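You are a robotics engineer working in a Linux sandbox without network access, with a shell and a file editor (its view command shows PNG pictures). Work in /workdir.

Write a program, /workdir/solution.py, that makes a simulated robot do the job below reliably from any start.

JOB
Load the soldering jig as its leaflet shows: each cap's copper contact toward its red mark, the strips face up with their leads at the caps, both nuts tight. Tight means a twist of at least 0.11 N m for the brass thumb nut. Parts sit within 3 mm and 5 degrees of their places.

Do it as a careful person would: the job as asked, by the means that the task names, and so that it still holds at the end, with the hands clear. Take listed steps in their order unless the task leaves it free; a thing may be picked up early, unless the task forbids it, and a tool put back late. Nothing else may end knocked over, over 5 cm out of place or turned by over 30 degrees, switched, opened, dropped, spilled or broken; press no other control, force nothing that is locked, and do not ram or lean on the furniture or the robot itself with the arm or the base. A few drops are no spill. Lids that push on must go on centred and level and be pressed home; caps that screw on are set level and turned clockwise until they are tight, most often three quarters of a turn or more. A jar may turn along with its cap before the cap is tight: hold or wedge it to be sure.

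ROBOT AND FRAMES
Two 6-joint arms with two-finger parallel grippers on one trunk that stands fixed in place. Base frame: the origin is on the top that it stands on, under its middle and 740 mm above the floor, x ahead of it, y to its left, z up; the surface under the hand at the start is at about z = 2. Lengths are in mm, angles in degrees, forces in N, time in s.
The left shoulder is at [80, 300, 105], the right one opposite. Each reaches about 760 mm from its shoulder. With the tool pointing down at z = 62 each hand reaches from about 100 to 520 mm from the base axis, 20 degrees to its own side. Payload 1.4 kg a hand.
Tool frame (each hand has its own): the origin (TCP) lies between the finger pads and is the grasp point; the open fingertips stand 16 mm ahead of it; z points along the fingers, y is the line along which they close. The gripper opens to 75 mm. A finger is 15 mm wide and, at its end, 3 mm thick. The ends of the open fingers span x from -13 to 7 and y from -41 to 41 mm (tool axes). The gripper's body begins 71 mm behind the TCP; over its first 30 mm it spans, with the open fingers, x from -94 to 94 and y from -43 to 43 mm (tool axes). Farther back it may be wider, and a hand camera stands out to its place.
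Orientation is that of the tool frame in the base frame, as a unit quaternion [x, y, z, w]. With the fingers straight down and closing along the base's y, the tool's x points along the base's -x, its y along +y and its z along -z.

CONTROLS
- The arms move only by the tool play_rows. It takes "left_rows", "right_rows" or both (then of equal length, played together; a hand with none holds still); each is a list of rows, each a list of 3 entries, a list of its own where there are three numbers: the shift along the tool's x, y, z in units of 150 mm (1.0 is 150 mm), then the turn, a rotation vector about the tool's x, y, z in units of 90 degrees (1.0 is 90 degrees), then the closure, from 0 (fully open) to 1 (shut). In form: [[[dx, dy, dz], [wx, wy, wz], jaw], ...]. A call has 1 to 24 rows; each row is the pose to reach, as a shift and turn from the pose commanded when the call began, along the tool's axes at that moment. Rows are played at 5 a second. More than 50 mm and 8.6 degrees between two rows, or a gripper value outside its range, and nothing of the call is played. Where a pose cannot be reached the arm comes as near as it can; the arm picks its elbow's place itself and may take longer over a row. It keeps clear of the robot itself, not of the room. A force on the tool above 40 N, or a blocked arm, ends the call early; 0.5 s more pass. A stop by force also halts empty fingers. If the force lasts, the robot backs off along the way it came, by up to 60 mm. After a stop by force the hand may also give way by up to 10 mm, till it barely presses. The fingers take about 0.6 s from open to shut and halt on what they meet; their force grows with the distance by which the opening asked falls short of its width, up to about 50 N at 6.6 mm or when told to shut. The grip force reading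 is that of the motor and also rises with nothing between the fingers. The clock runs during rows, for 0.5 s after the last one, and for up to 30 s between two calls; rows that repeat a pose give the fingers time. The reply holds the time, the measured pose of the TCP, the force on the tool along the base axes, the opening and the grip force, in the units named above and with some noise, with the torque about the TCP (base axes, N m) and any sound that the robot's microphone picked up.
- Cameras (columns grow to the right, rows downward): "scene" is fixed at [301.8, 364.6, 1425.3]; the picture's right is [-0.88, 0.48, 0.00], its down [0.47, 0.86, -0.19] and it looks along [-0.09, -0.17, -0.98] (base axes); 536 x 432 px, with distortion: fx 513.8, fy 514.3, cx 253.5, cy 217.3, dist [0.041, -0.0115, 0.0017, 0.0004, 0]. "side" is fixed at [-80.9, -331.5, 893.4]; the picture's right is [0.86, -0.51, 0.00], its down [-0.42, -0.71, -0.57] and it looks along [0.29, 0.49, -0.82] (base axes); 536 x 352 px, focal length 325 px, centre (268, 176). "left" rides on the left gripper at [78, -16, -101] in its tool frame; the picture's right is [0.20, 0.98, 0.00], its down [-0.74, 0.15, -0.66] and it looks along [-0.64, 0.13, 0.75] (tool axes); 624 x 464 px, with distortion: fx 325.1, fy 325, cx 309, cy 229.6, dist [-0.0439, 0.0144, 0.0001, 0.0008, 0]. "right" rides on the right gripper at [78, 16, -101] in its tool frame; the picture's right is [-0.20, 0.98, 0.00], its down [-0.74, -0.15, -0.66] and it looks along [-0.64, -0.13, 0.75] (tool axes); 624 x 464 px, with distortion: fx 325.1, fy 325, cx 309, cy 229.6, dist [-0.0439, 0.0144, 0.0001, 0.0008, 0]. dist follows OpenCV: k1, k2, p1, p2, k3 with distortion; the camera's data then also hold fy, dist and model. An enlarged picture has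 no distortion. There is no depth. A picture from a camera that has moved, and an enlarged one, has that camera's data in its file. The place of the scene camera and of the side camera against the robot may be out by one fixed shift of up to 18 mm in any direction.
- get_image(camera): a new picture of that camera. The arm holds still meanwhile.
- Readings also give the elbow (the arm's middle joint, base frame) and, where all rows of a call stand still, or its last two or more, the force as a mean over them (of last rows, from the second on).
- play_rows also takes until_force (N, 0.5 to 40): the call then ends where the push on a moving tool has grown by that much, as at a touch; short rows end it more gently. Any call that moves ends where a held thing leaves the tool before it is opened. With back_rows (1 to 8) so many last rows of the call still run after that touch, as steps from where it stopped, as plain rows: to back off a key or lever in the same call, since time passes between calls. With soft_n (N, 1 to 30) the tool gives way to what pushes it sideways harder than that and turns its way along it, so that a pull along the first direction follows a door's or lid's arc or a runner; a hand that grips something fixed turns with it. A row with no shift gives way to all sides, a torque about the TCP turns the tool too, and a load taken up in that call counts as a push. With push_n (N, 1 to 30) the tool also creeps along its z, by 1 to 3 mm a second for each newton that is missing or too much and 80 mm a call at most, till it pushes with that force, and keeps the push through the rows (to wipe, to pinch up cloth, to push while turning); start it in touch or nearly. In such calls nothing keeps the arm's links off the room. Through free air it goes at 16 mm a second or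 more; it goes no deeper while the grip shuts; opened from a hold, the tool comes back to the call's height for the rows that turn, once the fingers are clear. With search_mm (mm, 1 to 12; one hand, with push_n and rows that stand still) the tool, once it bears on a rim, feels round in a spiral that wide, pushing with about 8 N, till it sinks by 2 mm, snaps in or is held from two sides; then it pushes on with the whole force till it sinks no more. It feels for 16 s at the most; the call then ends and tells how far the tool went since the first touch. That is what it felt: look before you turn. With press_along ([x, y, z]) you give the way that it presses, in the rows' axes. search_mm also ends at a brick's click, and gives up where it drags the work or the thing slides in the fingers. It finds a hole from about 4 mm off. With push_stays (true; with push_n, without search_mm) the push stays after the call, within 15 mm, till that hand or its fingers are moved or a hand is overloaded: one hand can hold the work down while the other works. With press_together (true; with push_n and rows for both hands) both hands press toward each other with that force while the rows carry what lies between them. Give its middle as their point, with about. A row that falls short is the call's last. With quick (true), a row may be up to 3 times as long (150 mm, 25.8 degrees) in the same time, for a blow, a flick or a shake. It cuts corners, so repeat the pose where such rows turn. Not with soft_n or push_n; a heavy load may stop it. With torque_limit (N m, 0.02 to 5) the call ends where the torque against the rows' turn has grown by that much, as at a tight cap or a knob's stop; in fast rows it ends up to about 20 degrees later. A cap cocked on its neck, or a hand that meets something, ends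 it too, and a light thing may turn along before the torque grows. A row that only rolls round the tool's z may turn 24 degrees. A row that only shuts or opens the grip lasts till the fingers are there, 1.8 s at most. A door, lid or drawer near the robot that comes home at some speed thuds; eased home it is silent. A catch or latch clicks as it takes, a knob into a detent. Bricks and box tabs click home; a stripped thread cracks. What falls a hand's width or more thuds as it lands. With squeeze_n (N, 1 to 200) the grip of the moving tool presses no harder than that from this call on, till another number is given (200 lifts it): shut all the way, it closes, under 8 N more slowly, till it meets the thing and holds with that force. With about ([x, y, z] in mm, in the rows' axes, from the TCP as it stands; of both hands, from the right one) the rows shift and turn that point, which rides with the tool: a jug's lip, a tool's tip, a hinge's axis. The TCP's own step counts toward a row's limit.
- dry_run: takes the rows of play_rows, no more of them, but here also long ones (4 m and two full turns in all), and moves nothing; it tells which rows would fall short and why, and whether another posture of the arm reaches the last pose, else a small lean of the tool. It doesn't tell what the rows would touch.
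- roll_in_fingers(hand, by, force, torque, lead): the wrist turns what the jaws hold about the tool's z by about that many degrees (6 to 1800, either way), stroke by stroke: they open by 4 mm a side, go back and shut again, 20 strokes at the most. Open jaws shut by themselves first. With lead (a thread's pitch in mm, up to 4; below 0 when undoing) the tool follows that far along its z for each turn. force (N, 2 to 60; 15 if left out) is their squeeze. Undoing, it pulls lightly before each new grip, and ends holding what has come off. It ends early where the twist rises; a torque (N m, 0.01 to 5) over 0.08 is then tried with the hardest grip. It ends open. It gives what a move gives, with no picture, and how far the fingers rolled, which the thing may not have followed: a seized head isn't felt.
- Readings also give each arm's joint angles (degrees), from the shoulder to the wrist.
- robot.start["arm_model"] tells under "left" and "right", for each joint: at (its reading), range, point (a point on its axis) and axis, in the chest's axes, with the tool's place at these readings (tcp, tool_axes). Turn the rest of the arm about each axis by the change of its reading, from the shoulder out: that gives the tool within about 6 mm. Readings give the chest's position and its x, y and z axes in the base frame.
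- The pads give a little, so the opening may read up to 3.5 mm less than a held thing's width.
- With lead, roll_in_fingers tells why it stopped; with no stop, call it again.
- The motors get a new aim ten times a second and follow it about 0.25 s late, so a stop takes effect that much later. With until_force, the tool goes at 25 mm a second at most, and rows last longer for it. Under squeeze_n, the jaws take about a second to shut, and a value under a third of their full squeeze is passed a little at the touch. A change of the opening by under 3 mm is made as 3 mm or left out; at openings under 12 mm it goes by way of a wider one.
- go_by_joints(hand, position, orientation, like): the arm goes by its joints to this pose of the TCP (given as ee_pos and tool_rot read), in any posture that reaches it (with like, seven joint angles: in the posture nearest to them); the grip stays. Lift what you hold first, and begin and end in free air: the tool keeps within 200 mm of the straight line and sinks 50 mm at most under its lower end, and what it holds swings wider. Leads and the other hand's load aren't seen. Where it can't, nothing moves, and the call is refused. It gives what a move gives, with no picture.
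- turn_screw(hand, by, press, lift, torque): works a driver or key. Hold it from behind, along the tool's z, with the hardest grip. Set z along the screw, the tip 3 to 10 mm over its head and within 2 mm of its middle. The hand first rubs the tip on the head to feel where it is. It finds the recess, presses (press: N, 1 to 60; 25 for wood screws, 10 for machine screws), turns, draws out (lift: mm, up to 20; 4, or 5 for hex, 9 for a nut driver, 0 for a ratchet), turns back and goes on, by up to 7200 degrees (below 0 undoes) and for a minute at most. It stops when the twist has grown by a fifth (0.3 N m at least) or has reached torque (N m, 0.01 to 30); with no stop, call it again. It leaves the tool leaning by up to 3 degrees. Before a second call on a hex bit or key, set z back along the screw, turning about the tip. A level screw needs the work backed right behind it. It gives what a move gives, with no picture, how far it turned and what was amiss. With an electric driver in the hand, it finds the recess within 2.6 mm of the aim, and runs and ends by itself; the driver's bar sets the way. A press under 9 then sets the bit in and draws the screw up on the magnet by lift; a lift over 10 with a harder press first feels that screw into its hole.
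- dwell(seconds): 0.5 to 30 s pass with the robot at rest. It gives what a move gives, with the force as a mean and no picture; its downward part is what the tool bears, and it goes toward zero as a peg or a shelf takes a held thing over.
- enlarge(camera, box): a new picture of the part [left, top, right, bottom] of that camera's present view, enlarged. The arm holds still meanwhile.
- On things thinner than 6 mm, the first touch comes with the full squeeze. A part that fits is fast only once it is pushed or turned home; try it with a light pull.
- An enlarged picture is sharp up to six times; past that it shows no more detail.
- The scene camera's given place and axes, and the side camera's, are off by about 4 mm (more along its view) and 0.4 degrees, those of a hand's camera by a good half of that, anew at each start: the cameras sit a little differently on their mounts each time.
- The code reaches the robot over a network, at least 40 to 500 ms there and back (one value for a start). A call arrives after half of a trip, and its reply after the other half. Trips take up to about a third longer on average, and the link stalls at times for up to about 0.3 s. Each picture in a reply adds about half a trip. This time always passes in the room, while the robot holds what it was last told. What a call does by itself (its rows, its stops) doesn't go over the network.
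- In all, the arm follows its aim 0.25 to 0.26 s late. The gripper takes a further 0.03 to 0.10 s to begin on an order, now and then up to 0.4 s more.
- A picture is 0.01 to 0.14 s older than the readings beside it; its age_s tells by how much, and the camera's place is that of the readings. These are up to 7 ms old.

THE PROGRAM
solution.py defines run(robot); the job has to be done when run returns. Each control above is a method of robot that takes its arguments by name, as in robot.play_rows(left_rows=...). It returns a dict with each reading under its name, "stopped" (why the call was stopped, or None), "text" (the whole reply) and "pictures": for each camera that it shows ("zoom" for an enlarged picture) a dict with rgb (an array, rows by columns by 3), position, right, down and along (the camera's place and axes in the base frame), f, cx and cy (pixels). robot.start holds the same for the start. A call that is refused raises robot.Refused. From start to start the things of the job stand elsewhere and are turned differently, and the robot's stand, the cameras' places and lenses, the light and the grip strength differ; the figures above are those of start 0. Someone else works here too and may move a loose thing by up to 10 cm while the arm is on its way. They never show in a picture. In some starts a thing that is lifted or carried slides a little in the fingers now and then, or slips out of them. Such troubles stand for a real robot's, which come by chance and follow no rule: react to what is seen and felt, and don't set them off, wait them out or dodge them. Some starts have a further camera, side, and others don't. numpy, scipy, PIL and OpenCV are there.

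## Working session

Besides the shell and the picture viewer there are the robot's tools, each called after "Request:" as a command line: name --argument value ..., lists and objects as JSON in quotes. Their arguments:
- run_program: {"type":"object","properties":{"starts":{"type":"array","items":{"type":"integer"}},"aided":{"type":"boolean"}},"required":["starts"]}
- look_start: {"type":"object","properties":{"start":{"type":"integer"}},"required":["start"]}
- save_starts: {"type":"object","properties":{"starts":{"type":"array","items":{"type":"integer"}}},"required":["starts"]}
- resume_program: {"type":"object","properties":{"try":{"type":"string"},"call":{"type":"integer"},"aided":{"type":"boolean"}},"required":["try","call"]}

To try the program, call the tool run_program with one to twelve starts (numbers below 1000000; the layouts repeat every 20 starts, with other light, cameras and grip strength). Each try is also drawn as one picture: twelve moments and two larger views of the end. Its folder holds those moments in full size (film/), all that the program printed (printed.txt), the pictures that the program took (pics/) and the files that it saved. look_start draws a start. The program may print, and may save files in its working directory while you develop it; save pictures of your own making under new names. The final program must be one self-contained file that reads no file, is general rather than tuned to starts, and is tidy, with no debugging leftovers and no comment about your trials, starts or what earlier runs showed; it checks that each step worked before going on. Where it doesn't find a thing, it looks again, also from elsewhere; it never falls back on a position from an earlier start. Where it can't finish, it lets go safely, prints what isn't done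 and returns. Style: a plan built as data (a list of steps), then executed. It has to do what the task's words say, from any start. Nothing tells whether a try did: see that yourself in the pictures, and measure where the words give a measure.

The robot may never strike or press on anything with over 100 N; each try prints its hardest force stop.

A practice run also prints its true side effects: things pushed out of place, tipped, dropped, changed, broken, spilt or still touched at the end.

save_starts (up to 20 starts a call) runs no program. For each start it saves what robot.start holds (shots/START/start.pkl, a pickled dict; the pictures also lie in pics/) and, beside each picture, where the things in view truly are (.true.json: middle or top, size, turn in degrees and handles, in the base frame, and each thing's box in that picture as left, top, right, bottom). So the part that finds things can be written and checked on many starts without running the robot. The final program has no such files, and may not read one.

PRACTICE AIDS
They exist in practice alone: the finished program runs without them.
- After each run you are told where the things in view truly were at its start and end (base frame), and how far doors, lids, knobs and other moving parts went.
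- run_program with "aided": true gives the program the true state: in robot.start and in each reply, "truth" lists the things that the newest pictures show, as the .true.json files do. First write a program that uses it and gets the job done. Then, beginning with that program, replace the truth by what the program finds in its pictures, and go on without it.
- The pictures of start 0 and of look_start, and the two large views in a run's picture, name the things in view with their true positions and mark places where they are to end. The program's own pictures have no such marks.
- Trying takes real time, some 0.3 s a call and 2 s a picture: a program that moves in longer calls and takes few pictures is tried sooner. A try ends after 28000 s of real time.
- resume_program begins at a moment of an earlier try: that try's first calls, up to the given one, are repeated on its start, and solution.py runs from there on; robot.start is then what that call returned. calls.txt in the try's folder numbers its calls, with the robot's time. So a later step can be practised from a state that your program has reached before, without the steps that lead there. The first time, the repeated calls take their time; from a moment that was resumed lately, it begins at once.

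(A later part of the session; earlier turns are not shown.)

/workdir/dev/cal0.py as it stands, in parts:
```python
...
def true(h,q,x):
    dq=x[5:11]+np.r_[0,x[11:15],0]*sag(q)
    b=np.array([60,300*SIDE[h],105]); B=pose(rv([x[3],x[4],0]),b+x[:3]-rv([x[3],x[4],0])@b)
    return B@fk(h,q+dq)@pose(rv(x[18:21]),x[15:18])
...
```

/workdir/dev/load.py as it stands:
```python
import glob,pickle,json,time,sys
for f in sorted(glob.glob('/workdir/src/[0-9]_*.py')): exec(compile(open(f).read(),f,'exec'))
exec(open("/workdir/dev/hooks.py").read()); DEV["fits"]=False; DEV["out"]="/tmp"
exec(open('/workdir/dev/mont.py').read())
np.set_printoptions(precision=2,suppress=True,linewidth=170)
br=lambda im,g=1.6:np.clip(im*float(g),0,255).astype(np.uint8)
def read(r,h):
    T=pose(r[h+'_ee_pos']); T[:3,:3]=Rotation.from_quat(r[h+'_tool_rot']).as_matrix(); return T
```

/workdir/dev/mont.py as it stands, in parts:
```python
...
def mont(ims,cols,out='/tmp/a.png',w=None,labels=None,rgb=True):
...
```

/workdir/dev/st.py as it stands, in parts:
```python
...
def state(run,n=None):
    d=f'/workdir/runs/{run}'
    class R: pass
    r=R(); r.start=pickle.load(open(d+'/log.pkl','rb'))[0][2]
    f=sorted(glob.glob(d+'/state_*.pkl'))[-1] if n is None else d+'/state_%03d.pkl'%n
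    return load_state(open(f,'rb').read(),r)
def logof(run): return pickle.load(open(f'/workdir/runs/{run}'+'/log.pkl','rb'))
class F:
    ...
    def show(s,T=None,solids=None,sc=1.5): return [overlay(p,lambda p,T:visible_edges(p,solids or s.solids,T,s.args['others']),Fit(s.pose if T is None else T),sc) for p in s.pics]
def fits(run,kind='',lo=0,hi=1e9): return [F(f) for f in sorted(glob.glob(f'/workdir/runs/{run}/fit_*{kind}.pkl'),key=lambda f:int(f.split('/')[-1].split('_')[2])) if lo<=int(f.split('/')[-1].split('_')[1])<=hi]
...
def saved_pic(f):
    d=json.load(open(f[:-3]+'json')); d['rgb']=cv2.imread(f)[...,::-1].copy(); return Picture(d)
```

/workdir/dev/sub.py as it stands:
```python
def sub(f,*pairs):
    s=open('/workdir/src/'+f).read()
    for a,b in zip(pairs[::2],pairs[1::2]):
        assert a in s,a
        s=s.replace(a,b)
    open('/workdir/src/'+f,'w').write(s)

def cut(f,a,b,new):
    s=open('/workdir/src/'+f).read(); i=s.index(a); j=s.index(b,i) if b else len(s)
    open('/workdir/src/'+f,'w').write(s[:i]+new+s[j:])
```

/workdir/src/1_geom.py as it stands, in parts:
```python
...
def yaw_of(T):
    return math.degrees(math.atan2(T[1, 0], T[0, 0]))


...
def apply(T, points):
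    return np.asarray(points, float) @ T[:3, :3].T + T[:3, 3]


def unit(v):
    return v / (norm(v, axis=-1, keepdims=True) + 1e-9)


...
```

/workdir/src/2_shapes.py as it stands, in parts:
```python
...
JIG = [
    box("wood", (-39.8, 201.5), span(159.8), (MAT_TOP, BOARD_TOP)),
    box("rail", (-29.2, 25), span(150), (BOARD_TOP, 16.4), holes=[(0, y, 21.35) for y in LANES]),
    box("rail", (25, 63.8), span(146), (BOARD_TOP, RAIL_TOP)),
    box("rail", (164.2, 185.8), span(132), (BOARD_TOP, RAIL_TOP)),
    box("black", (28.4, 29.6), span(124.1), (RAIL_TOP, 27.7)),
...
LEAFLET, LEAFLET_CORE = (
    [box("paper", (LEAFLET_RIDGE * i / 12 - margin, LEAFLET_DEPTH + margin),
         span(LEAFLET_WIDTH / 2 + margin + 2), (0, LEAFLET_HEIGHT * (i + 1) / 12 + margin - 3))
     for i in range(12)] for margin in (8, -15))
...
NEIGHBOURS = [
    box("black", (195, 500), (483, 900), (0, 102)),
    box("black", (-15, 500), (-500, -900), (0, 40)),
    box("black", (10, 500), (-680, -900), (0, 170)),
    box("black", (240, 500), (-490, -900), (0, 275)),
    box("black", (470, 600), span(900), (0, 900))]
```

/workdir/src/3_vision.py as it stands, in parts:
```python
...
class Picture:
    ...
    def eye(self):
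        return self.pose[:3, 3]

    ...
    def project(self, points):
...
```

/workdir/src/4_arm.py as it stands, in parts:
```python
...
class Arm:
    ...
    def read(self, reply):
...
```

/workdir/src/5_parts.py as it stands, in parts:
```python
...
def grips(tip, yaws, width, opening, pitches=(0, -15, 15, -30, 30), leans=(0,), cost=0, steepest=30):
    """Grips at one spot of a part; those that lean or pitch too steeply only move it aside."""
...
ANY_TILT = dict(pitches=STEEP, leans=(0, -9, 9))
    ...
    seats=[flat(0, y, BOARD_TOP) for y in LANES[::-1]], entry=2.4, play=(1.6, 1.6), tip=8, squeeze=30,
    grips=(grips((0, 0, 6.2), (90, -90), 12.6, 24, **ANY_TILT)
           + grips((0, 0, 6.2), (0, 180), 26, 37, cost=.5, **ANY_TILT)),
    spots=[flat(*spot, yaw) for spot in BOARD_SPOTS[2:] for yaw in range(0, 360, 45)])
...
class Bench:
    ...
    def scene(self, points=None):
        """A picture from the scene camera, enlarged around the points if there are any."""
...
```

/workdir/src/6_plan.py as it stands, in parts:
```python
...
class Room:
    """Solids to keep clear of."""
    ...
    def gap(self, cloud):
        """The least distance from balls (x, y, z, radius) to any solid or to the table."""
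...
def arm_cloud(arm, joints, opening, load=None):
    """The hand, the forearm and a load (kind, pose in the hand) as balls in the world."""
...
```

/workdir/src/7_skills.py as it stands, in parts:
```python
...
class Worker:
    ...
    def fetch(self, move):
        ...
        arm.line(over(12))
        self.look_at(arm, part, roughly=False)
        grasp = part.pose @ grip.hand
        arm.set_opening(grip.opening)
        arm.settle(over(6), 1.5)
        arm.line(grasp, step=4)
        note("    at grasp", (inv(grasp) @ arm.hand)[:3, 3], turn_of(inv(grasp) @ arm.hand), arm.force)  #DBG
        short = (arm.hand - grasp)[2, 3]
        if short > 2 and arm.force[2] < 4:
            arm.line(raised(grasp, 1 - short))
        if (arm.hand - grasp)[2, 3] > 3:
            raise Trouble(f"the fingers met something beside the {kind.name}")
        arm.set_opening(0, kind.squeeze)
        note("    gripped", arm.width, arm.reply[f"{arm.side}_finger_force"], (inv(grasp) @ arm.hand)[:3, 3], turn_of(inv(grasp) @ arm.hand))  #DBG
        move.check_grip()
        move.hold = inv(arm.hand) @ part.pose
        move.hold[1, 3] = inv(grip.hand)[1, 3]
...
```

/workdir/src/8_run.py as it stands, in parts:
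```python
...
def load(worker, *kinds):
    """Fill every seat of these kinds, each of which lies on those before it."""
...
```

```bash
cd /workdir && cat dev/pv.py | head -20; cat > /tmp/w/t6.py <<'E'
exec(open('dev/st.py').read())
import sys
run,n,call=sys.argv[1],int(sys.argv[2]),int(sys.argv[3])
w=state(run,n); b=w.bench
L=logof(run); 
side=sys.argv[4]; a=next(x for x in w.arms if x.side==side)
a.read(L[call][2]); print(L[call][0], a.joints, (inv(b.jig)@a.hand)[:3,3], a.force, a.torque)
cloud=arm_cloud(a,a.joints,round(a.width))
for name,bodies in dict(jig=[(JIG,b.jig)],leaf=[(LEAFLET,b.leaflet)],nb=[(NEIGHBOURS,b.jig)],parts=b.bodies()[2:]).items():
    r=Room(bodies); g=[r.gap(c[None]) if r.tops.max()>c[2]-30 else 99 for c in cloud]; i=int(np.argmin(g)); print(name,round(g[i],1),apply(inv(a.hand),cloud[i,:3]),apply(inv(b.jig),cloud[i,:3]),cloud[i,3])
f=sorted(glob.glob(f'runs/{run}/pics/*scene.png'))[0]; p=saved_pic(f); p.pose=b.camera_error@p.pose
im=cv2.resize(br(p.rgb),None,fx=2.5,fy=2.5,interpolation=cv2.INTER_CUBIC)
for c in cloud: cv2.circle(im,tuple(((p.project(c[:3])+.5)*2.5).astype(int)),1,(255,0,0),-1)
for s in NEIGHBOURS[:1]:
  for z in s.z:
    pts=apply(b.jig,[(s.centre[0]+i*s.half[0],s.centre[1]+j*s.half[1],z) for i,j in((1,1),(1,-1),(-1,-1),(-1,1))]); cv2.polylines(im,[((p.project(pts)+.5)*2.5).astype(np.int32)],True,(0,255,255),1)
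cv2.imwrite('/tmp/a.png',im[...,::-1])
E
OPENBLAS_NUM_THREADS=1 python3 /tmp/w/t6.py 043_start66 202 212 left
```

```text
"""pv.py RUN lo hi [cols] [w] [cam]: montage of a try's pictures -> /tmp/a.png"""
import sys,glob,cv2,numpy as np
run,lo,hi=sys.argv[1],int(sys.argv[2]),int(sys.argv[3]); cols=int(sys.argv[4]) if len(sys.argv)>4 else 5; w=int(sys.argv[5]) if len(sys.argv)>5 else 320
cam=sys.argv[6] if len(sys.argv)>6 else ''
fs=[f for f in sorted(glob.glob(f'/workdir/runs/{run}/pics/*{cam}.png'),key=lambda f:int(f.split('/')[-1].split('_')[0])) if lo<=int(f.split('/')[-1].split('_')[0])<=hi]
ims=[]
for f in fs:
    im=cv2.imread(f); im=np.clip(im*min(2,110/im.mean()),0,255).astype(np.uint8); im=cv2.resize(im,(w,int(w*.78)),interpolation=cv2.INTER_AREA); cv2.putText(im,f.split('/')[-1][:-4],(3,14),0,.5,(0,255,255),1); ims.append(im)
while len(ims)%cols: ims.append(ims[0]*0)
cv2.imwrite('/tmp/a.png',np.vstack([np.hstack(ims[i:i+cols]) for i in range(0,len(ims),cols)])); print(len(fs))
play_rows [ 37.51  53.56  47.49  67.7   11.71 -41.58] [195.78 423.16  15.56] [3.83 1.77 5.2 ] [ 0.34 -0.16 -0.06]
jig 11.6 [ 5.6 14.8  0.4] [180.32 420.37  13.59] 0.0
leaf 11.6 [ 5.6 14.8  0.4] [180.32 420.37  13.59] 0.0
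nb 11.6 [ 5.6 14.8  0.4] [180.32 420.37  13.59] 0.0
parts 3.4 [  5.6 -12.    0.4] [206.75 415.95  13.79] 0.0
```

View /tmp/a.png

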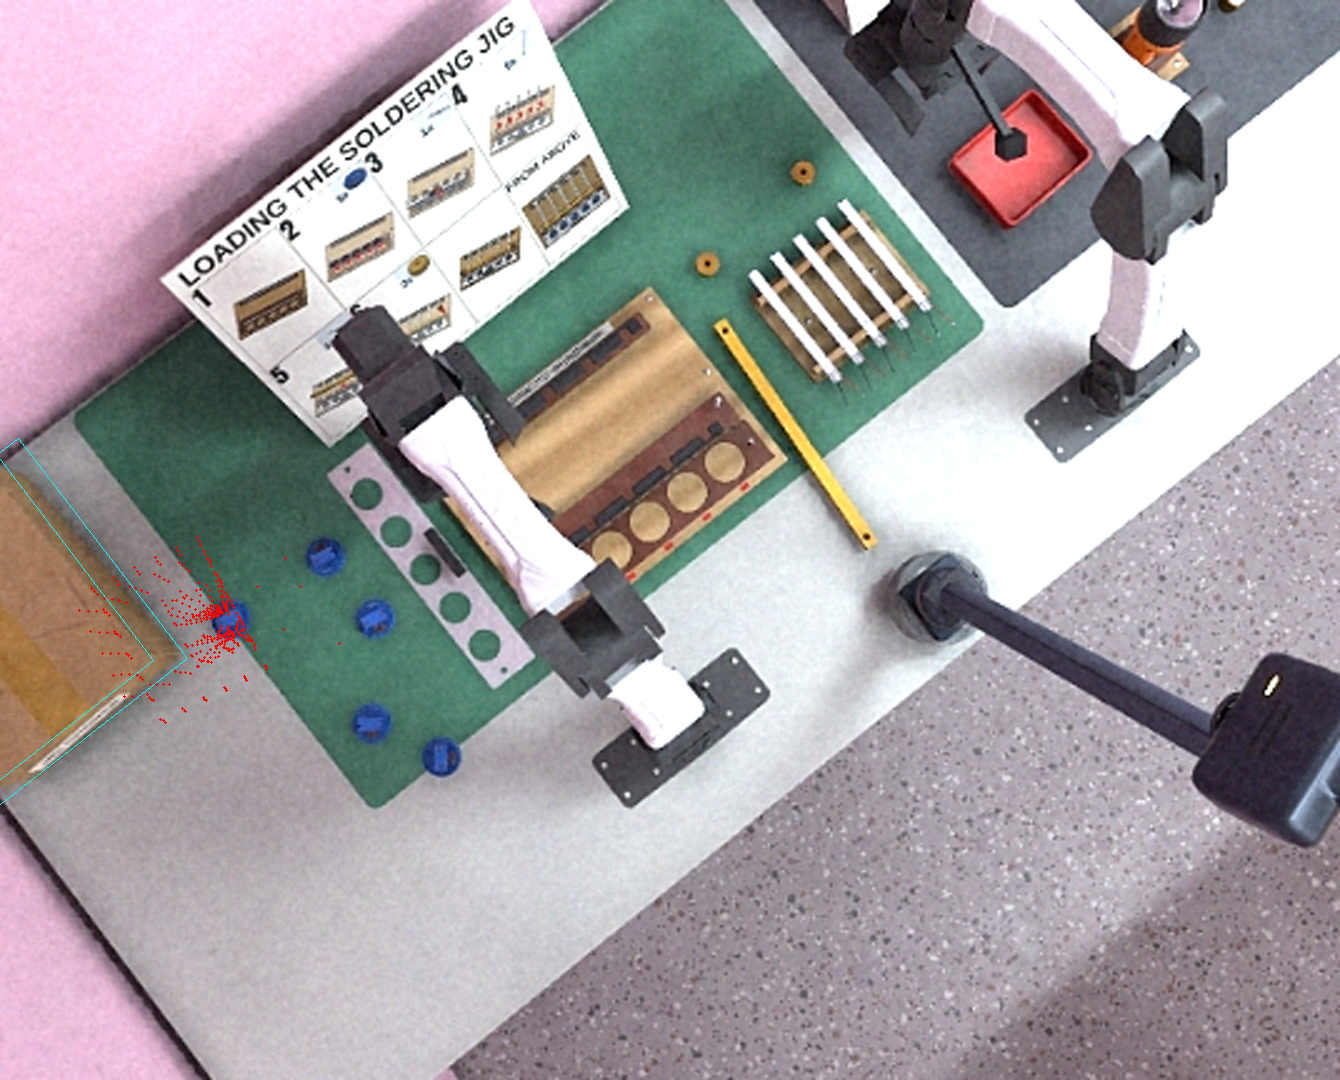

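```bash
cd /workdir && cat > /tmp/w/t7.py <<'E'
exec(open('dev/st.py').read())
run='043_start66'
w=state(run,202); b=w.bench; L=logof(run); a=w.arms[0]
for call in (211,212,251,291,332):
    a.read(L[call][2]); H=inv(b.jig)@a.hand
    print(call,a.joints,H[:3,3],yaw_of(H),a.force,a.torque, 'x axis',H[:3,0])
    print('   lever',np.cross(a.force,a.torque)/(a.force@a.force)*1000)
    print('   corner & edge in hand',[apply(inv(H),p).round() for p in [(200,488,100),(230,489,100),(260,491,100)]])
    cloud=arm_cloud(a,a.joints,round(a.width)); cloud=cloud[cloud[:,2]>45]
    r=Room([(NEIGHBOURS,b.jig)]); g=[r.gap(c[None]) for c in cloud]; i=int(np.argmin(g)); print('   ',round(g[i],1),apply(inv(a.hand),cloud[i,:3]),apply(inv(b.jig),cloud[i,:3]),cloud[i,3])
E
OPENBLAS_NUM_THREADS=1 python3 /tmp/w/t7.py; grep -h -o '"name": "carton of jig spares"[^}]*' shots/*/pics/*.true.json | cut -c1-220 | sort | uniq -c | head -5; python3 - <<'E'
import json,glob
for s in range(20):
    for f in glob.glob(f'/workdir/shots/{s}/pics/*.true.json'):
        th=json.load(open(f))['things']
        c=[t for t in th if 'carton' in t['name']]
        if c: print(s,[(t['name'][:14],t['centre'],t.get('size'),t['yaw']) for t in c]); break
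E
```

```text
211 [ 37.39  54.21  44.68  70.1   11.82 -41.55] [196.15 422.61  22.53] -99.57345835885513 [-3.1 -2.  -1. ] [ 0.03  0.01 -0.03] x axis [-0.16 -0.95 -0.26]
   lever [ 4.79 -8.42  1.98]
   corner & edge in hand [array([-83.,   7., -58.]), array([-89., -23., -56.]), array([-96., -52., -54.])]
    19.8 [-96.  -0. -84.] [207.62 492.41 128.69] 6.9
212 [ 37.51  53.56  47.49  67.7   11.71 -41.58] [195.78 423.16  15.56] -99.37828642026103 [3.83 1.77 5.2 ] [ 0.34 -0.16 -0.06] x axis [-0.16 -0.95 -0.26]
   lever [ 16.19  44.55 -27.09]
   corner & edge in hand [array([-85.,   6., -65.]), array([-90., -24., -63.]), array([-97., -53., -61.])]
    12.9 [-96.   0. -84.] [206.6  492.87 121.83] 6.9
251 [ 37.5   53.17  48.37  67.25  11.84 -41.83] [194.87 422.68  14.86] -99.13319228693766 [3.31 1.35 5.67] [ 0.42 -0.29 -0.01] x axis [-0.15 -0.95 -0.26]
   lever [ 36.3   53.74 -33.99]
   corner & edge in hand [array([-85.,   5., -65.]), array([-91., -25., -63.]), array([-98., -54., -61.])]
    12.3 [-96.   0. -84.] [205.46 492.31 121.21] 6.9
291 [ 37.51  53.26  48.18  66.86  11.97 -41.58] [196.32 424.58  15.18] -99.28840369989157 [2.1  0.56 4.45] [-0.03  0.01  0.02] x axis [-0.16 -0.95 -0.27]
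   lever [-1.36 -7.16  1.54]
   corner & edge in hand [array([-84.,   6., -65.]), array([-89., -23., -63.]), array([-96., -53., -61.])]
    13.2 [-96.  -0. -84.] [206.7  493.42 122.08] 6.9
332 [ 33.37  40.18  74.4   43.91  23.08 -42.66] [196.63 422.47  12.85] -99.22676760685155 [-0.22 -0.09  1.23] [-0.05  0.01 -0.02] x axis [-0.14 -0.85 -0.5 ]
   lever [ -6.69 -41.99  -4.27]
   corner & edge in hand [array([-100.,    7.,  -43.]), array([-105.,  -23.,  -39.]), array([-111.,  -52.,  -36.])]
    40.7 [  78.   16. -117.] [159.89 300.59  74.7 ] 32.0
      4 "name": "carton of jig spares", "centre": [580.0, 580.0, 50.0], "size": [200.0, 260.0, 100.0], "yaw": -87.0, "tilt": 0, "foot_top_z": [0.0, 100.0]
      1 "name": "carton of jig spares", "centre": [580.0, 580.0, 50.0], "size": [200.0, 260.0, 100.0], "yaw": -87.0, "tilt": 0, "foot_top_z": [0.0, 100.0], "box": [0, 192, 68, 316]
      1 "name": "carton of jig spares", "centre": [580.0, 580.0, 50.0], "size": [200.0, 260.0, 100.0], "yaw": -87.0, "tilt": 0, "foot_top_z": [0.0, 100.0], "box": [0, 195, 66, 325]
      1 "name": "carton of jig spares", "centre": [580.0, 580.0, 50.0], "size": [200.0, 260.0, 100.0], "yaw": -87.0, "tilt": 0, "foot_top_z": [0.0, 100.0], "box": [0, 197, 74, 332]
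      1 "name": "carton of jig spares", "centre": [580.0, 580.0, 50.0], "size": [200.0, 260.0, 100.0], "yaw": -87.0, "tilt": 0, "foot_top_z": [0.0, 100.0], "box": [0, 251, 138, 352]
1 [('carton of jig ', [580.0, 580.0, 50.0], [200.0, 260.0, 100.0], -87.0)]
5 [('carton of jig ', [580.0, 580.0, 50.0], [200.0, 260.0, 100.0], -87.0)]
7 [('carton of jig ', [580.0, 580.0, 50.0], [200.0, 260.0, 100.0], -87.0)]
18 [('carton of jig ', [580.0, 580.0, 50.0], [200.0, 260.0, 100.0], -87.0)]
19 [('carton of jig ', [580.0, 630.0, 50.0], [200.0, 260.0, 100.0], -87.0)]
```

```bash
cd /workdir && cat > /tmp/w/t8.py <<'E'
exec(open('dev/st.py').read())
run=sys.argv[1]; T=pickle.load(open(f'runs/{run}/trace.pkl','rb'))
for t in T:
    if any(abs(t['n']-int(c))<=2 and t['n']<=int(c) for c in sys.argv[2:]): print(t['n'],t['side'][0],'q',t['q'].round(1),'aim-q',(t['aim']-t['q']).round(2),'trail',t['trail'],'bias',t['bias'],t['F'],t['M'])
E
OPENBLAS_NUM_THREADS=1 python3 /tmp/w/t8.py 043_start66 212 251 291 332 | cut -c1-230; OPENBLAS_NUM_THREADS=1 python3 /tmp/w/t8.py 043_start70 544 575 | cut -c1-230; cat > /tmp/w/t9.py <<'E'
exec(open('dev/st.py').read())
ims=[]
for run,lo,hi in (('043_start66',208,208),('043_start70',541,541),('043_start70',572,572)):
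    for f in fits(run,'',lo,hi): ims+=f.show(sc=1)
ims.append(cv2.imread('runs/043_start66/pics/'+sorted(os.listdir('runs/043_start66/pics'),key=lambda n:abs(int(n.split('_')[0])-209)+100*(not n.endswith('left.png')))[0])[...,::-1].copy())
mont(ims,2,w=750)
E
OPENBLAS_NUM_THREADS=1 python3 /tmp/w/t9.py
```

```text
210 l q [ 37.4  54.5  44.4  70.8  11.9 -41.7] aim-q [ 0.01 -0.27  0.2  -0.38 -0.14 -0.07] trail [0. 0. 0. 0. 0. 0.] bias [0. 0. 0. 0. 0. 0.] [4.6 2.7 0.5] [-0.04  0.04  0.03]
211 l q [ 37.4  54.2  44.7  70.1  11.8 -41.6] aim-q [ 0.01 -0.08  0.03  0.18 -0.08 -0.24] trail [0. 0. 0. 0. 0. 0.] bias [ 0.   -0.08  0.06 -0.12 -0.04 -0.02] [-3.1 -2.  -1. ] [ 0.03  0.01 -0.03]
212 l q [ 37.5  53.6  47.5  67.7  11.7 -41.6] aim-q [-0.08  0.03  0.45 -0.58  0.01 -0.54] trail [ 0.02 -0.22  0.12 -0.45 -0.   -0.27] bias [ 0.01 -0.08  0.05 -0.03 -0.05 -0.09] [3.5 2.4 5.5] [ 0.34 -0.16 -0.06]
249 l q [ 37.4  54.5  43.7  70.9  11.8 -41.7] aim-q [ 0.05 -0.42  1.09 -0.71 -0.06 -0.06] trail [0. 0. 0. 0. 0. 0.] bias [-0.01 -0.09  0.03 -0.11 -0.   -0.02] [-0.4  0.4  0.2] [ 0.02 -0.03 -0.05]
250 l q [ 37.4  54.2  44.7  70.3  11.9 -41.8] aim-q [ 0.06 -0.25  0.4  -0.29 -0.18  0.01] trail [0. 0. 0. 0. 0. 0.] bias [ 0.01 -0.19  0.35 -0.29 -0.02 -0.03] [0.8 0.9 0.3] [-0.03  0.03 -0.04]
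251 l q [ 37.5  53.2  48.4  67.3  11.8 -41.8] aim-q [ 0.05  0.26 -0.03 -0.44 -0.23  0.06] trail [ 0.07 -0.22  0.12 -0.45 -0.1   0.02] bias [ 0.02 -0.2   0.37 -0.29 -0.07 -0.02] [3.  1.2 5.5] [ 0.42 -0.29 -0.01]
289 l q [ 37.4  54.2  45.2  70.3  11.8 -41.6] aim-q [ 0.12 -0.   -0.46 -0.07 -0.1  -0.09] trail [0. 0. 0. 0. 0. 0.] bias [ 0.03  0.03 -0.15  0.06 -0.07  0.  ] [4.  3.8 0.8] [-0.04  0.05 -0.04]
290 l q [ 37.5  54.5  44.1  70.8  11.8 -41.7] aim-q [ 0.04 -0.29  0.58 -0.59 -0.13 -0.03] trail [0. 0. 0. 0. 0. 0.] bias [ 0.05  0.02 -0.24  0.02 -0.07 -0.03] [-3.8 -1.4 -1.6] [0.03 0.01 0.01]
291 l q [ 37.5  53.3  48.2  66.9  12.  -41.6] aim-q [ 0.02  0.28 -0.08 -0.04 -0.29 -0.1 ] trail [ 0.02 -0.22  0.12 -0.45 -0.    0.02] bias [ 0.05 -0.08  0.   -0.16 -0.09 -0.03] [0.1 0.  1.5] [-0.03  0.01  0.02]
330 l q [ 33.5  40.   72.8  46.5  22.9 -42.6] aim-q [ 0.02 -0.23  0.01 -0.4   0.05 -0.04] trail [0. 0. 0. 0. 0. 0.] bias [ 0.05 -0.05 -0.02 -0.08 -0.04 -0.02] [ 1.3  0.8 -0.4] [ 0.01  0.03 -0.02]
331 l q [ 33.4  39.8  73.   46.   23.  -42.7] aim-q [ 0.14 -0.07 -0.18  0.04 -0.03  0.02] trail [0. 0. 0. 0. 0. 0.] bias [ 0.04 -0.11 -0.01 -0.18 -0.01 -0.03] [2.7 2.6 0.7] [-0.05  0.01  0.02]
332 l q [ 33.4  40.2  74.4  43.9  23.1 -42.7] aim-q [ 0.22  0.22  0.08 -0.35 -0.07  0.05] trail [ 0.07  0.22  0.12 -0.45 -0.01  0.01] bias [ 0.07 -0.1  -0.06 -0.11 -0.02 -0.01] [0.6 0.8 1. ] [-0.05  0.01 -0.02]
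542 l q [-35.6  57.5  38.5  81.7  -0.7  54.9] aim-q [ 0.01 -0.04 -0.19 -0.05  0.69  0.33] trail [ 0.07  0.22  0.12 -0.45  0.45  0.45] bias [0. 0. 0. 0. 0. 0.] [ 5.3 -4.2  1.3] [-0.01  0.04  0.02]
543 l q [-35.5  57.5  38.8  81.1  -0.6  55. ] aim-q [-0.05 -0.26  0.61 -0.25  0.06 -0.2 ] trail [0. 0. 0. 0. 0. 0.] bias [0. 0. 0. 0. 0. 0.] [ 1.2 -1.6  1.2] [0.02 0.01 0.  ]
544 l q [-35.7  56.   43.2  78.3  -0.3  54.8] aim-q [ 0.02  0.4   0.75 -1.64 -0.18 -0.49] trail [-0.07 -0.22  0.12 -0.45 -0.   -0.37] bias [-0.01 -0.08  0.18 -0.08  0.02 -0.06] [ 0.4 -1.7 10.1] [-0.07  0.19  0.  ]
573 l q [ -25.7   41.3   66.5   69.8   -1.2 -115.4] aim-q [ 0.18  0.04  0.43 -0.69  0.16 -0.29] trail [ 0.07  0.22  0.12 -0.45  0.09 -0.45] bias [0. 0. 0. 0. 0. 0.] [-0.1  0.2  1.5] [ 0.    0.03 -0.02]
574 l q [ -25.7   41.5   67.6   68.4   -1.1 -115.4] aim-q [ 0.07 -0.07  0.13 -0.04  0.   -0.05] trail [0. 0. 0. 0. 0. 0.] bias [0. 0. 0. 0. 0. 0.] [ 0.9 -0.4  0.9] [ 0.01 -0.04 -0.02]
575 l q [ -25.5   41.6   69.5   66.4   -1.9 -115.4] aim-q [-0.06  0.46  0.8  -1.35  0.73 -0.19] trail [ 0.07  0.22  0.12 -0.45 -0.   -0.1 ] bias [ 0.02 -0.02  0.04 -0.01  0.   -0.01] [ 2.1  0.8 13.4] [ 0.21  0.2  -0.04]
```

View /tmp/a.png

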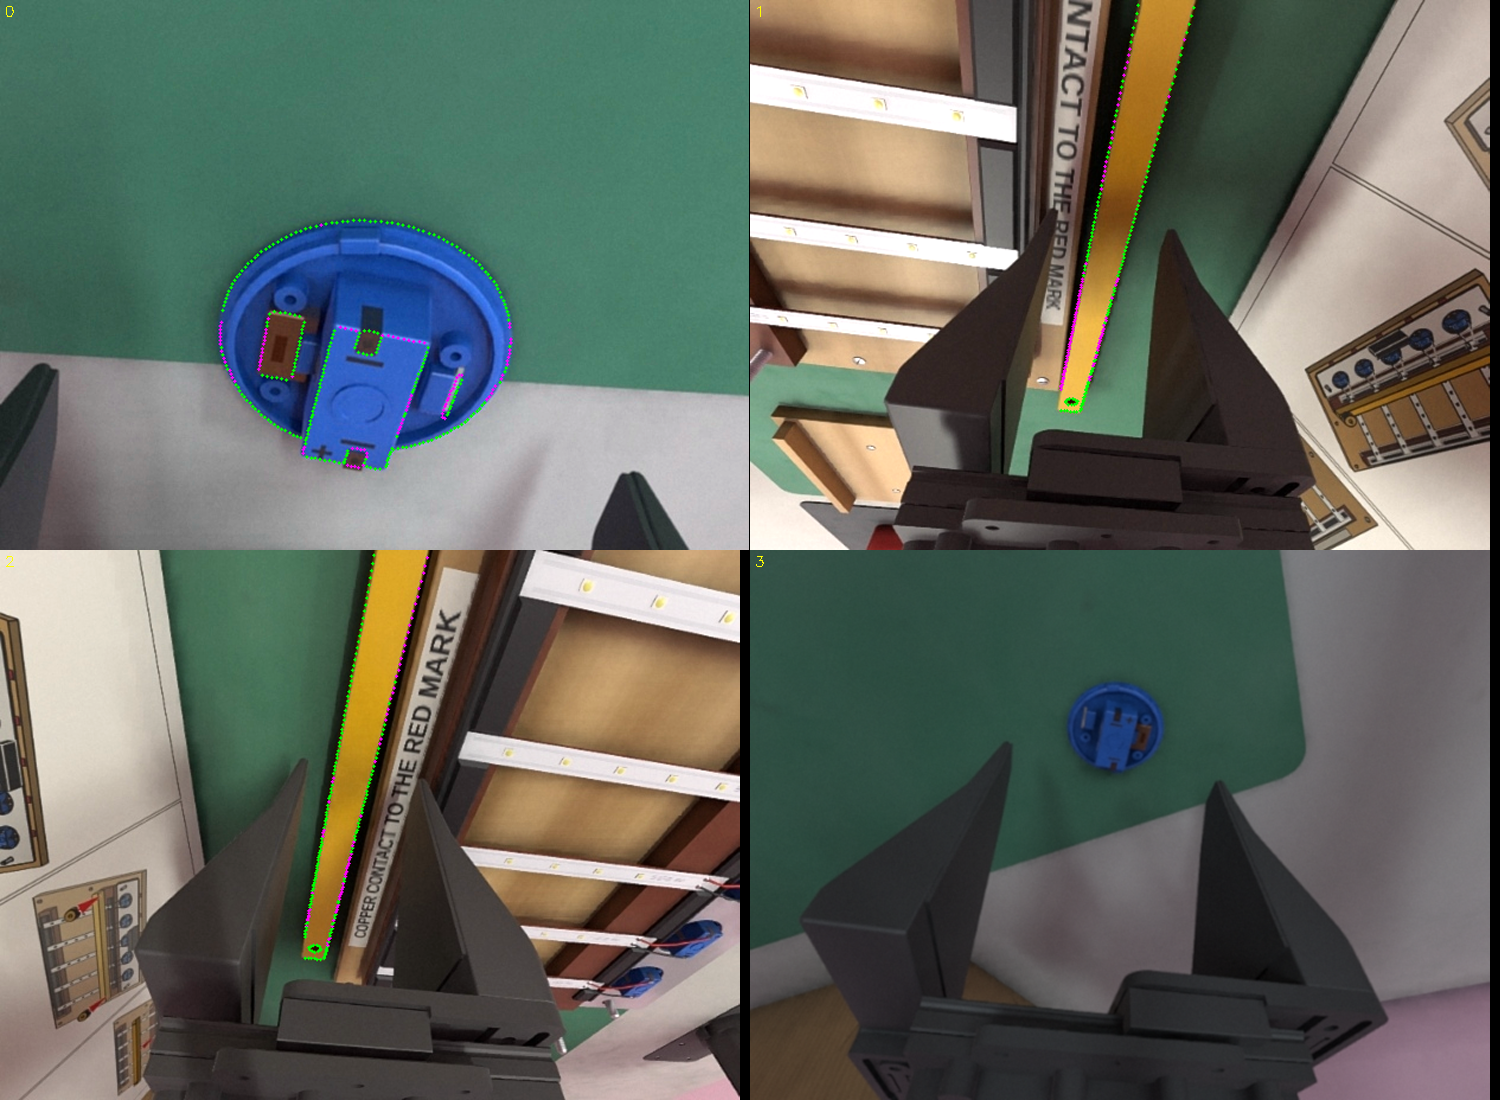

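```bash
cd /workdir && cat > /tmp/w/t10.py <<'E'
exec(open('dev/st.py').read())
import re
rows=[]
def arrs(l): return [np.array(x.split(),float) for x in re.findall(r'\[([-\d\s.e+]+)\]',l)]
for run in sorted(glob.glob('runs/04[13]_start*'))+sorted(glob.glob('runs/03[0-5]_start*')):
    if not os.path.exists(run+'/notes.txt') or not os.path.exists(run+'/log.pkl'): continue
    L=None; first=None
    for l in open(run+'/notes.txt'):
        if l[0]!='[': continue
        n=int(l[1:].split()[0]); 
        if first is None: first=n
        if ' move ' in l: kind=l.split(' move ')[1].split()[0]; side='left' if ' left ' in l else 'right'; k=0
        if ' rim ' in l and 'nut' not in l: dz=arrs(l)[1][2]; F=arrs(l)[3][2]
        if ' entered ' in l and first<60:
            L=L or pickle.load(open(run+'/log.pkl','rb')); a=arrs(l); lead,off=a[1],a[2]
            if n>=len(L) or side+'_ee_pos' not in L[n][2]: continue
            H=read(L[n][2],side); x=unit(H[:3,0]*(1,1,0)); eye=H[:3,:3]@(78,0,-117); tan=norm(eye[:2])/eye[2]
            rows.append((run[5:],kind,k,math.degrees(math.asin(-H[2,0])),tan,dz,F,off@x,off@lead,off[2])); k+=1
pickle.dump(rows,open('/tmp/w/rows.pkl','wb'))
for kind in('cap','strip'):
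  for p in(-30,-15,0,15,30):
    r=np.array([x[3:] for x in rows if x[1]==kind and abs(x[3]-p)<7.5 and x[2]==0])
    if len(r):
        ok=r[:,6]<.1; g=r[ok]
        print(kind,p,len(r),'fail',(~ok).sum(),'tan %.2f'%r[:,1].mean(),'dz %.2f±%.2f'%(r[:,2].mean(),r[:,2].std()),'along %.2f±%.2f'%(g[:,4].mean(),g[:,4].std()),'lead %.2f±%.2f'%(g[:,5].mean(),g[:,5].std()),'z %.2f±%.2f'%(g[:,6].mean(),g[:,6].std()), 'slope',np.polyfit(g[:,2]*g[:,1],g[:,4],1) if len(g)>4 else '', 'z~dz',np.polyfit(g[:,2],g[:,6],1) if len(g)>4 else '')
for x in rows:
    if x[9]>=.1 or x[2]: print(x[:3],np.array(x[3:]))
E
OPENBLAS_NUM_THREADS=1 python3 /tmp/w/t10.py
```

```text
cap -15 7 fail 0 tan 0.33 dz 2.48±2.06 along -1.75±0.93 lead 0.37±0.59 z -1.40±0.67 slope [-0.83 -1.09] z~dz [-0.28 -0.7 ]
cap 0 105 fail 4 tan 0.67 dz 1.03±0.73 along -0.91±0.72 lead 0.42±0.95 z -0.80±0.27 slope [ 0.18 -1.04] z~dz [-0.03 -0.77]
cap 15 9 fail 1 tan 1.16 dz 1.04±1.15 along -0.15±1.12 lead 0.18±1.05 z -0.50±0.41 slope [ 0.6  -0.78] z~dz [ 0.23 -0.7 ]
cap 30 3 fail 3 tan 1.92 dz 1.39±0.37 along nan±nan lead nan±nan z nan±nan slope  z~dz 
strip 0 67 fail 1 tan 0.70 dz 1.92±0.55 along -0.78±0.63 lead 1.00±0.62 z -1.61±0.56 slope [ 0.09 -0.9 ] z~dz [-0.28 -1.08]
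strip 15 47 fail 0 tan 1.15 dz 2.16±0.54 along -0.44±0.67 lead 1.08±0.61 z -1.72±0.57 slope [ 0.29 -1.18] z~dz [-0.16 -1.37]
strip 30 15 fail 0 tan 1.94 dz 1.90±0.66 along -0.64±0.90 lead 0.72±0.55 z -1.70±0.59 slope [-0.06 -0.42] z~dz [ 0.15 -1.99]
('043_start66', 'cap', 0) [0.16 0.67 1.78 6.03 1.86 2.16 1.85]
('043_start66', 'cap', 1) [ 1.78  0.71  1.52  7.32 -1.44 -1.26 -0.  ]
('043_start66', 'cap', 0) [29.51  1.98  1.91  7.19 -0.07  1.45  2.27]
('043_start66', 'cap', 1) [30.25  2.05  0.91  5.    0.02  1.46  2.36]
('043_start66', 'cap', 2) [31.1   2.12  2.11 10.68  0.8   4.59  2.52]
('043_start66', 'cap', 3) [31.58  2.17  1.29  7.89 -1.49  2.08  2.21]
('043_start66', 'cap', 4) [32.62  2.28  1.49  8.75 -0.44  5.31  2.11]
('043_start66', 'cap', 5) [33.43  2.37  1.08 12.95 -1.33  1.39  2.06]
('043_start66', 'cap', 0) [-3.72  0.58  1.32  9.74 -0.35 -0.76  1.42]
('043_start66', 'cap', 1) [-0.65  0.65  0.93  6.17 -2.25  0.25 -0.78]
('043_start68', 'cap', 0) [28.14  1.87  1.12  4.78 -0.24  4.2   1.96]
('043_start68', 'cap', 1) [28.79  1.92  1.31 10.55 -0.61  5.53  1.61]
('043_start68', 'cap', 2) [28.53  1.9   1.06  9.35  0.04  4.81  1.48]
('043_start68', 'cap', 3) [28.96  1.94  1.17  4.6   0.5   6.53  2.1 ]
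('043_start68', 'cap', 4) [28.49  1.9   0.5   8.78 -0.22  5.42  1.96]
('043_start68', 'cap', 5) [29.23  1.96  1.06  4.65 -0.06  5.21  1.77]
('043_start68', 'cap', 0) [28.77  1.92  1.15  5.75 -0.06  4.88  1.61]
('043_start68', 'cap', 1) [29.06  1.94  0.93  4.68 -0.59  2.1  -0.75]
('032_start26', 'strip', 0) [ 2.17  0.72  1.94  6.75 -8.14  0.98  0.5 ]
('032_start26', 'strip', 1) [ 1.72  0.71  1.76  9.5  -0.56  1.29 -1.72]
('032_start29', 'cap', 0) [15.69  1.17  2.58  7.89  1.33  3.41  1.63]
('032_start29', 'cap', 1) [16.33  1.2   1.66  8.68  0.27  2.27  2.55]
('032_start29', 'cap', 2) [16.5   1.2   1.78  6.78  1.49  3.55  2.44]
('032_start29', 'cap', 3) [17.38  1.24  1.79  7.57  0.57  5.12  2.58]
('032_start29', 'cap', 4) [18.15  1.28  1.79  8.14 -1.12 -0.17 -0.3 ]
('032_start32', 'cap', 0) [-2.25  0.61 -0.88  8.57 -1.03 -1.57  1.73]
('032_start32', 'cap', 1) [-2.08  0.62  1.05  6.2  -2.19 -1.34 -0.3 ]
('032_start33', 'cap', 0) [-0.81  0.65  2.29  8.46  0.32  2.41  1.77]
('032_start33', 'cap', 1) [ 0.44  0.68  2.21  7.58 -2.32 -0.82 -0.53]/tmp/w/t10.py:25: RuntimeWarning: Mean of empty slice.
  print(kind,p,len(r),'fail',(~ok).sum(),'tan %.2f'%r[:,1].mean(),'dz %.2f±%.2f'%(r[:,2].mean(),r[:,2].std()),'along %.2f±%.2f'%(g[:,4].mean(),g[:,4].std()),'lead %.2f±%.2f'%(g[:,5].mean(),g[:,5].std()),'z %.2f±%.2f'%(g[:,6].mean(),g[:,6].std()), 'slope',np.polyfit(g[:,2]*g[:,1],g[:,4],1) if len(g)>4 else '', 'z~dz',np.polyfit(g[:,2],g[:,6],1) if len(g)>4 else '')
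numpy/_core/_methods.py:144: RuntimeWarning: invalid value encountered in scalar divide
  ret = ret.dtype.type(ret / rcount)
numpy/_core/_methods.py:222: RuntimeWarning: Degrees of freedom <= 0 for slice
  ret = _var(a, axis=axis, dtype=dtype, out=out, ddof=ddof,
numpy/_core/_methods.py:180: RuntimeWarning: invalid value encountered in divide
  arrmean = um.true_divide(arrmean, div, out=arrmean,
numpy/_core/_methods.py:214: RuntimeWarning: invalid value encountered in scalar divide
  ret = ret.dtype.type(ret / rcount)
```

```bash
cd /workdir && python3 - <<'E'
exec(open('dev/sub.py').read())
sub('5_parts.py','''    grips=(grips((0, 0, 6.2), (90, -90), 12.6, 24, **ANY_TILT)
           + grips((0, 0, 6.2), (0, 180), 26, 37, cost=.5, **ANY_TILT)),''','''    grips=(grips((0, 0, 6.2), (90, -90), 12.6, 24, steepest=15, **ANY_TILT)
           + grips((0, 0, 6.2), (0, 180), 26, 37, cost=.5, steepest=15, **ANY_TILT)),''')
sub('7_skills.py','if short > 2 and arm.force[2] < 4:','if short > 2 and arm.force[2] < 7:')
E
for d in runs/0[23][0-9]_start* runs/04[3-9]_start*; do s=${d##*start}; r=${d#runs/}; case $r in 037*|038*|039*) continue;; esac; if [ -f $d/notes.txt ]; then n=$(grep -E "TROUBLE.*left the tool" $d/notes.txt | sed -E 's/.*TROUBLE (.*) the (left|right) arm.*/\1/' | tr '\n' ','); m=$(grep -c " move " $d/notes.txt); else n=$(grep -c "left the tool" $d/printed.txt); m=final; fi; echo -n "$r[$m]:$n  "; done; echo; grep -h "held" runs/043*/notes.txt | grep -v -E "STOPPED|TROUBLE" | python3 -c "
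import sys,re,numpy as np
for l in sys.stdin:
    a=[np.array(x.split(),float) for x in re.findall(r'\[([-\d\s.e+]+)\]',l)]
    if np.abs(a[1]).max()>4.5 or np.abs(a[2]).max()>3: print(l.strip())
"
```

```text
020_start0[0]:  021_start0[0]:  022_start0[0]:  022_start20[0]:  023_start0[1]:  024_start0[1]:  025_start0[0]:  026_start0[14]:cap,  026_start1[17]:  026_start3[18]:  026_start4[29]:  027_start0[14]:nut,nut,  027_start10[18]:  027_start14[25]:  027_start16[29]:  027_start17[31]:  027_start2[0]:  027_start4[15]:  027_start5[17]:cap,  027_start7[0]:  027_start8[18]:nut,nut,nut,  028_start0[17]:keeper plate,  028_start1[14]:  028_start10[16]:  028_start14[19]:  028_start16[19]:  028_start17[20]:  028_start19[17]:  028_start2[17]:  028_start3[17]:  028_start5[15]:  028_start7[16]:  028_start8[17]:  029_start19[7]:  030_start16[0]:  031_start16[6]:nut,  032_start23[18]:nut,  032_start24[15]:  032_start26[14]:  032_start29[15]:nut,  032_start31[16]:  032_start32[19]:keeper plate,nut,  032_start33[15]:  032_start34[18]:  032_start35[16]:  032_start36[20]:  032_start38[15]:  032_start39[17]:  033_start29[21]:nut,  034_start29[9]:nut on its rim,  035_start29[3]:  036_start40[final]:0  036_start41[final]:1  036_start42[final]:0  036_start43[final]:1  036_start44[final]:1  036_start45[final]:0  036_start46[final]:0  036_start47[final]:3  036_start48[final]:0  036_start49[final]:0  036_start50[final]:0  036_start57[final]:0  043_start60[14]:  043_start61[14]:  043_start62[19]:cap,  043_start63[16]:  043_start64[15]:  043_start65[16]:  043_start66[19]:  043_start67[17]:  043_start68[19]:nut,nut,  043_start69[15]:  043_start70[18]:  043_start71[17]:  
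[160  549]     held [-0.13 -0.07  2.78] [ 0.43 -3.07  0.14] 0.77 164
[524  985]     held [14.72  0.31 -0.08] [-0.08 -0.19  0.21] 0.83 114
[538 1005]     held [-10.97  -0.09  -0.09] [-0.02 -0.86  0.1 ] 0.81 107
[703 1330]     held [-0.96  0.25  0.27] [-0.02  3.66  0.05] 0.91 61
```

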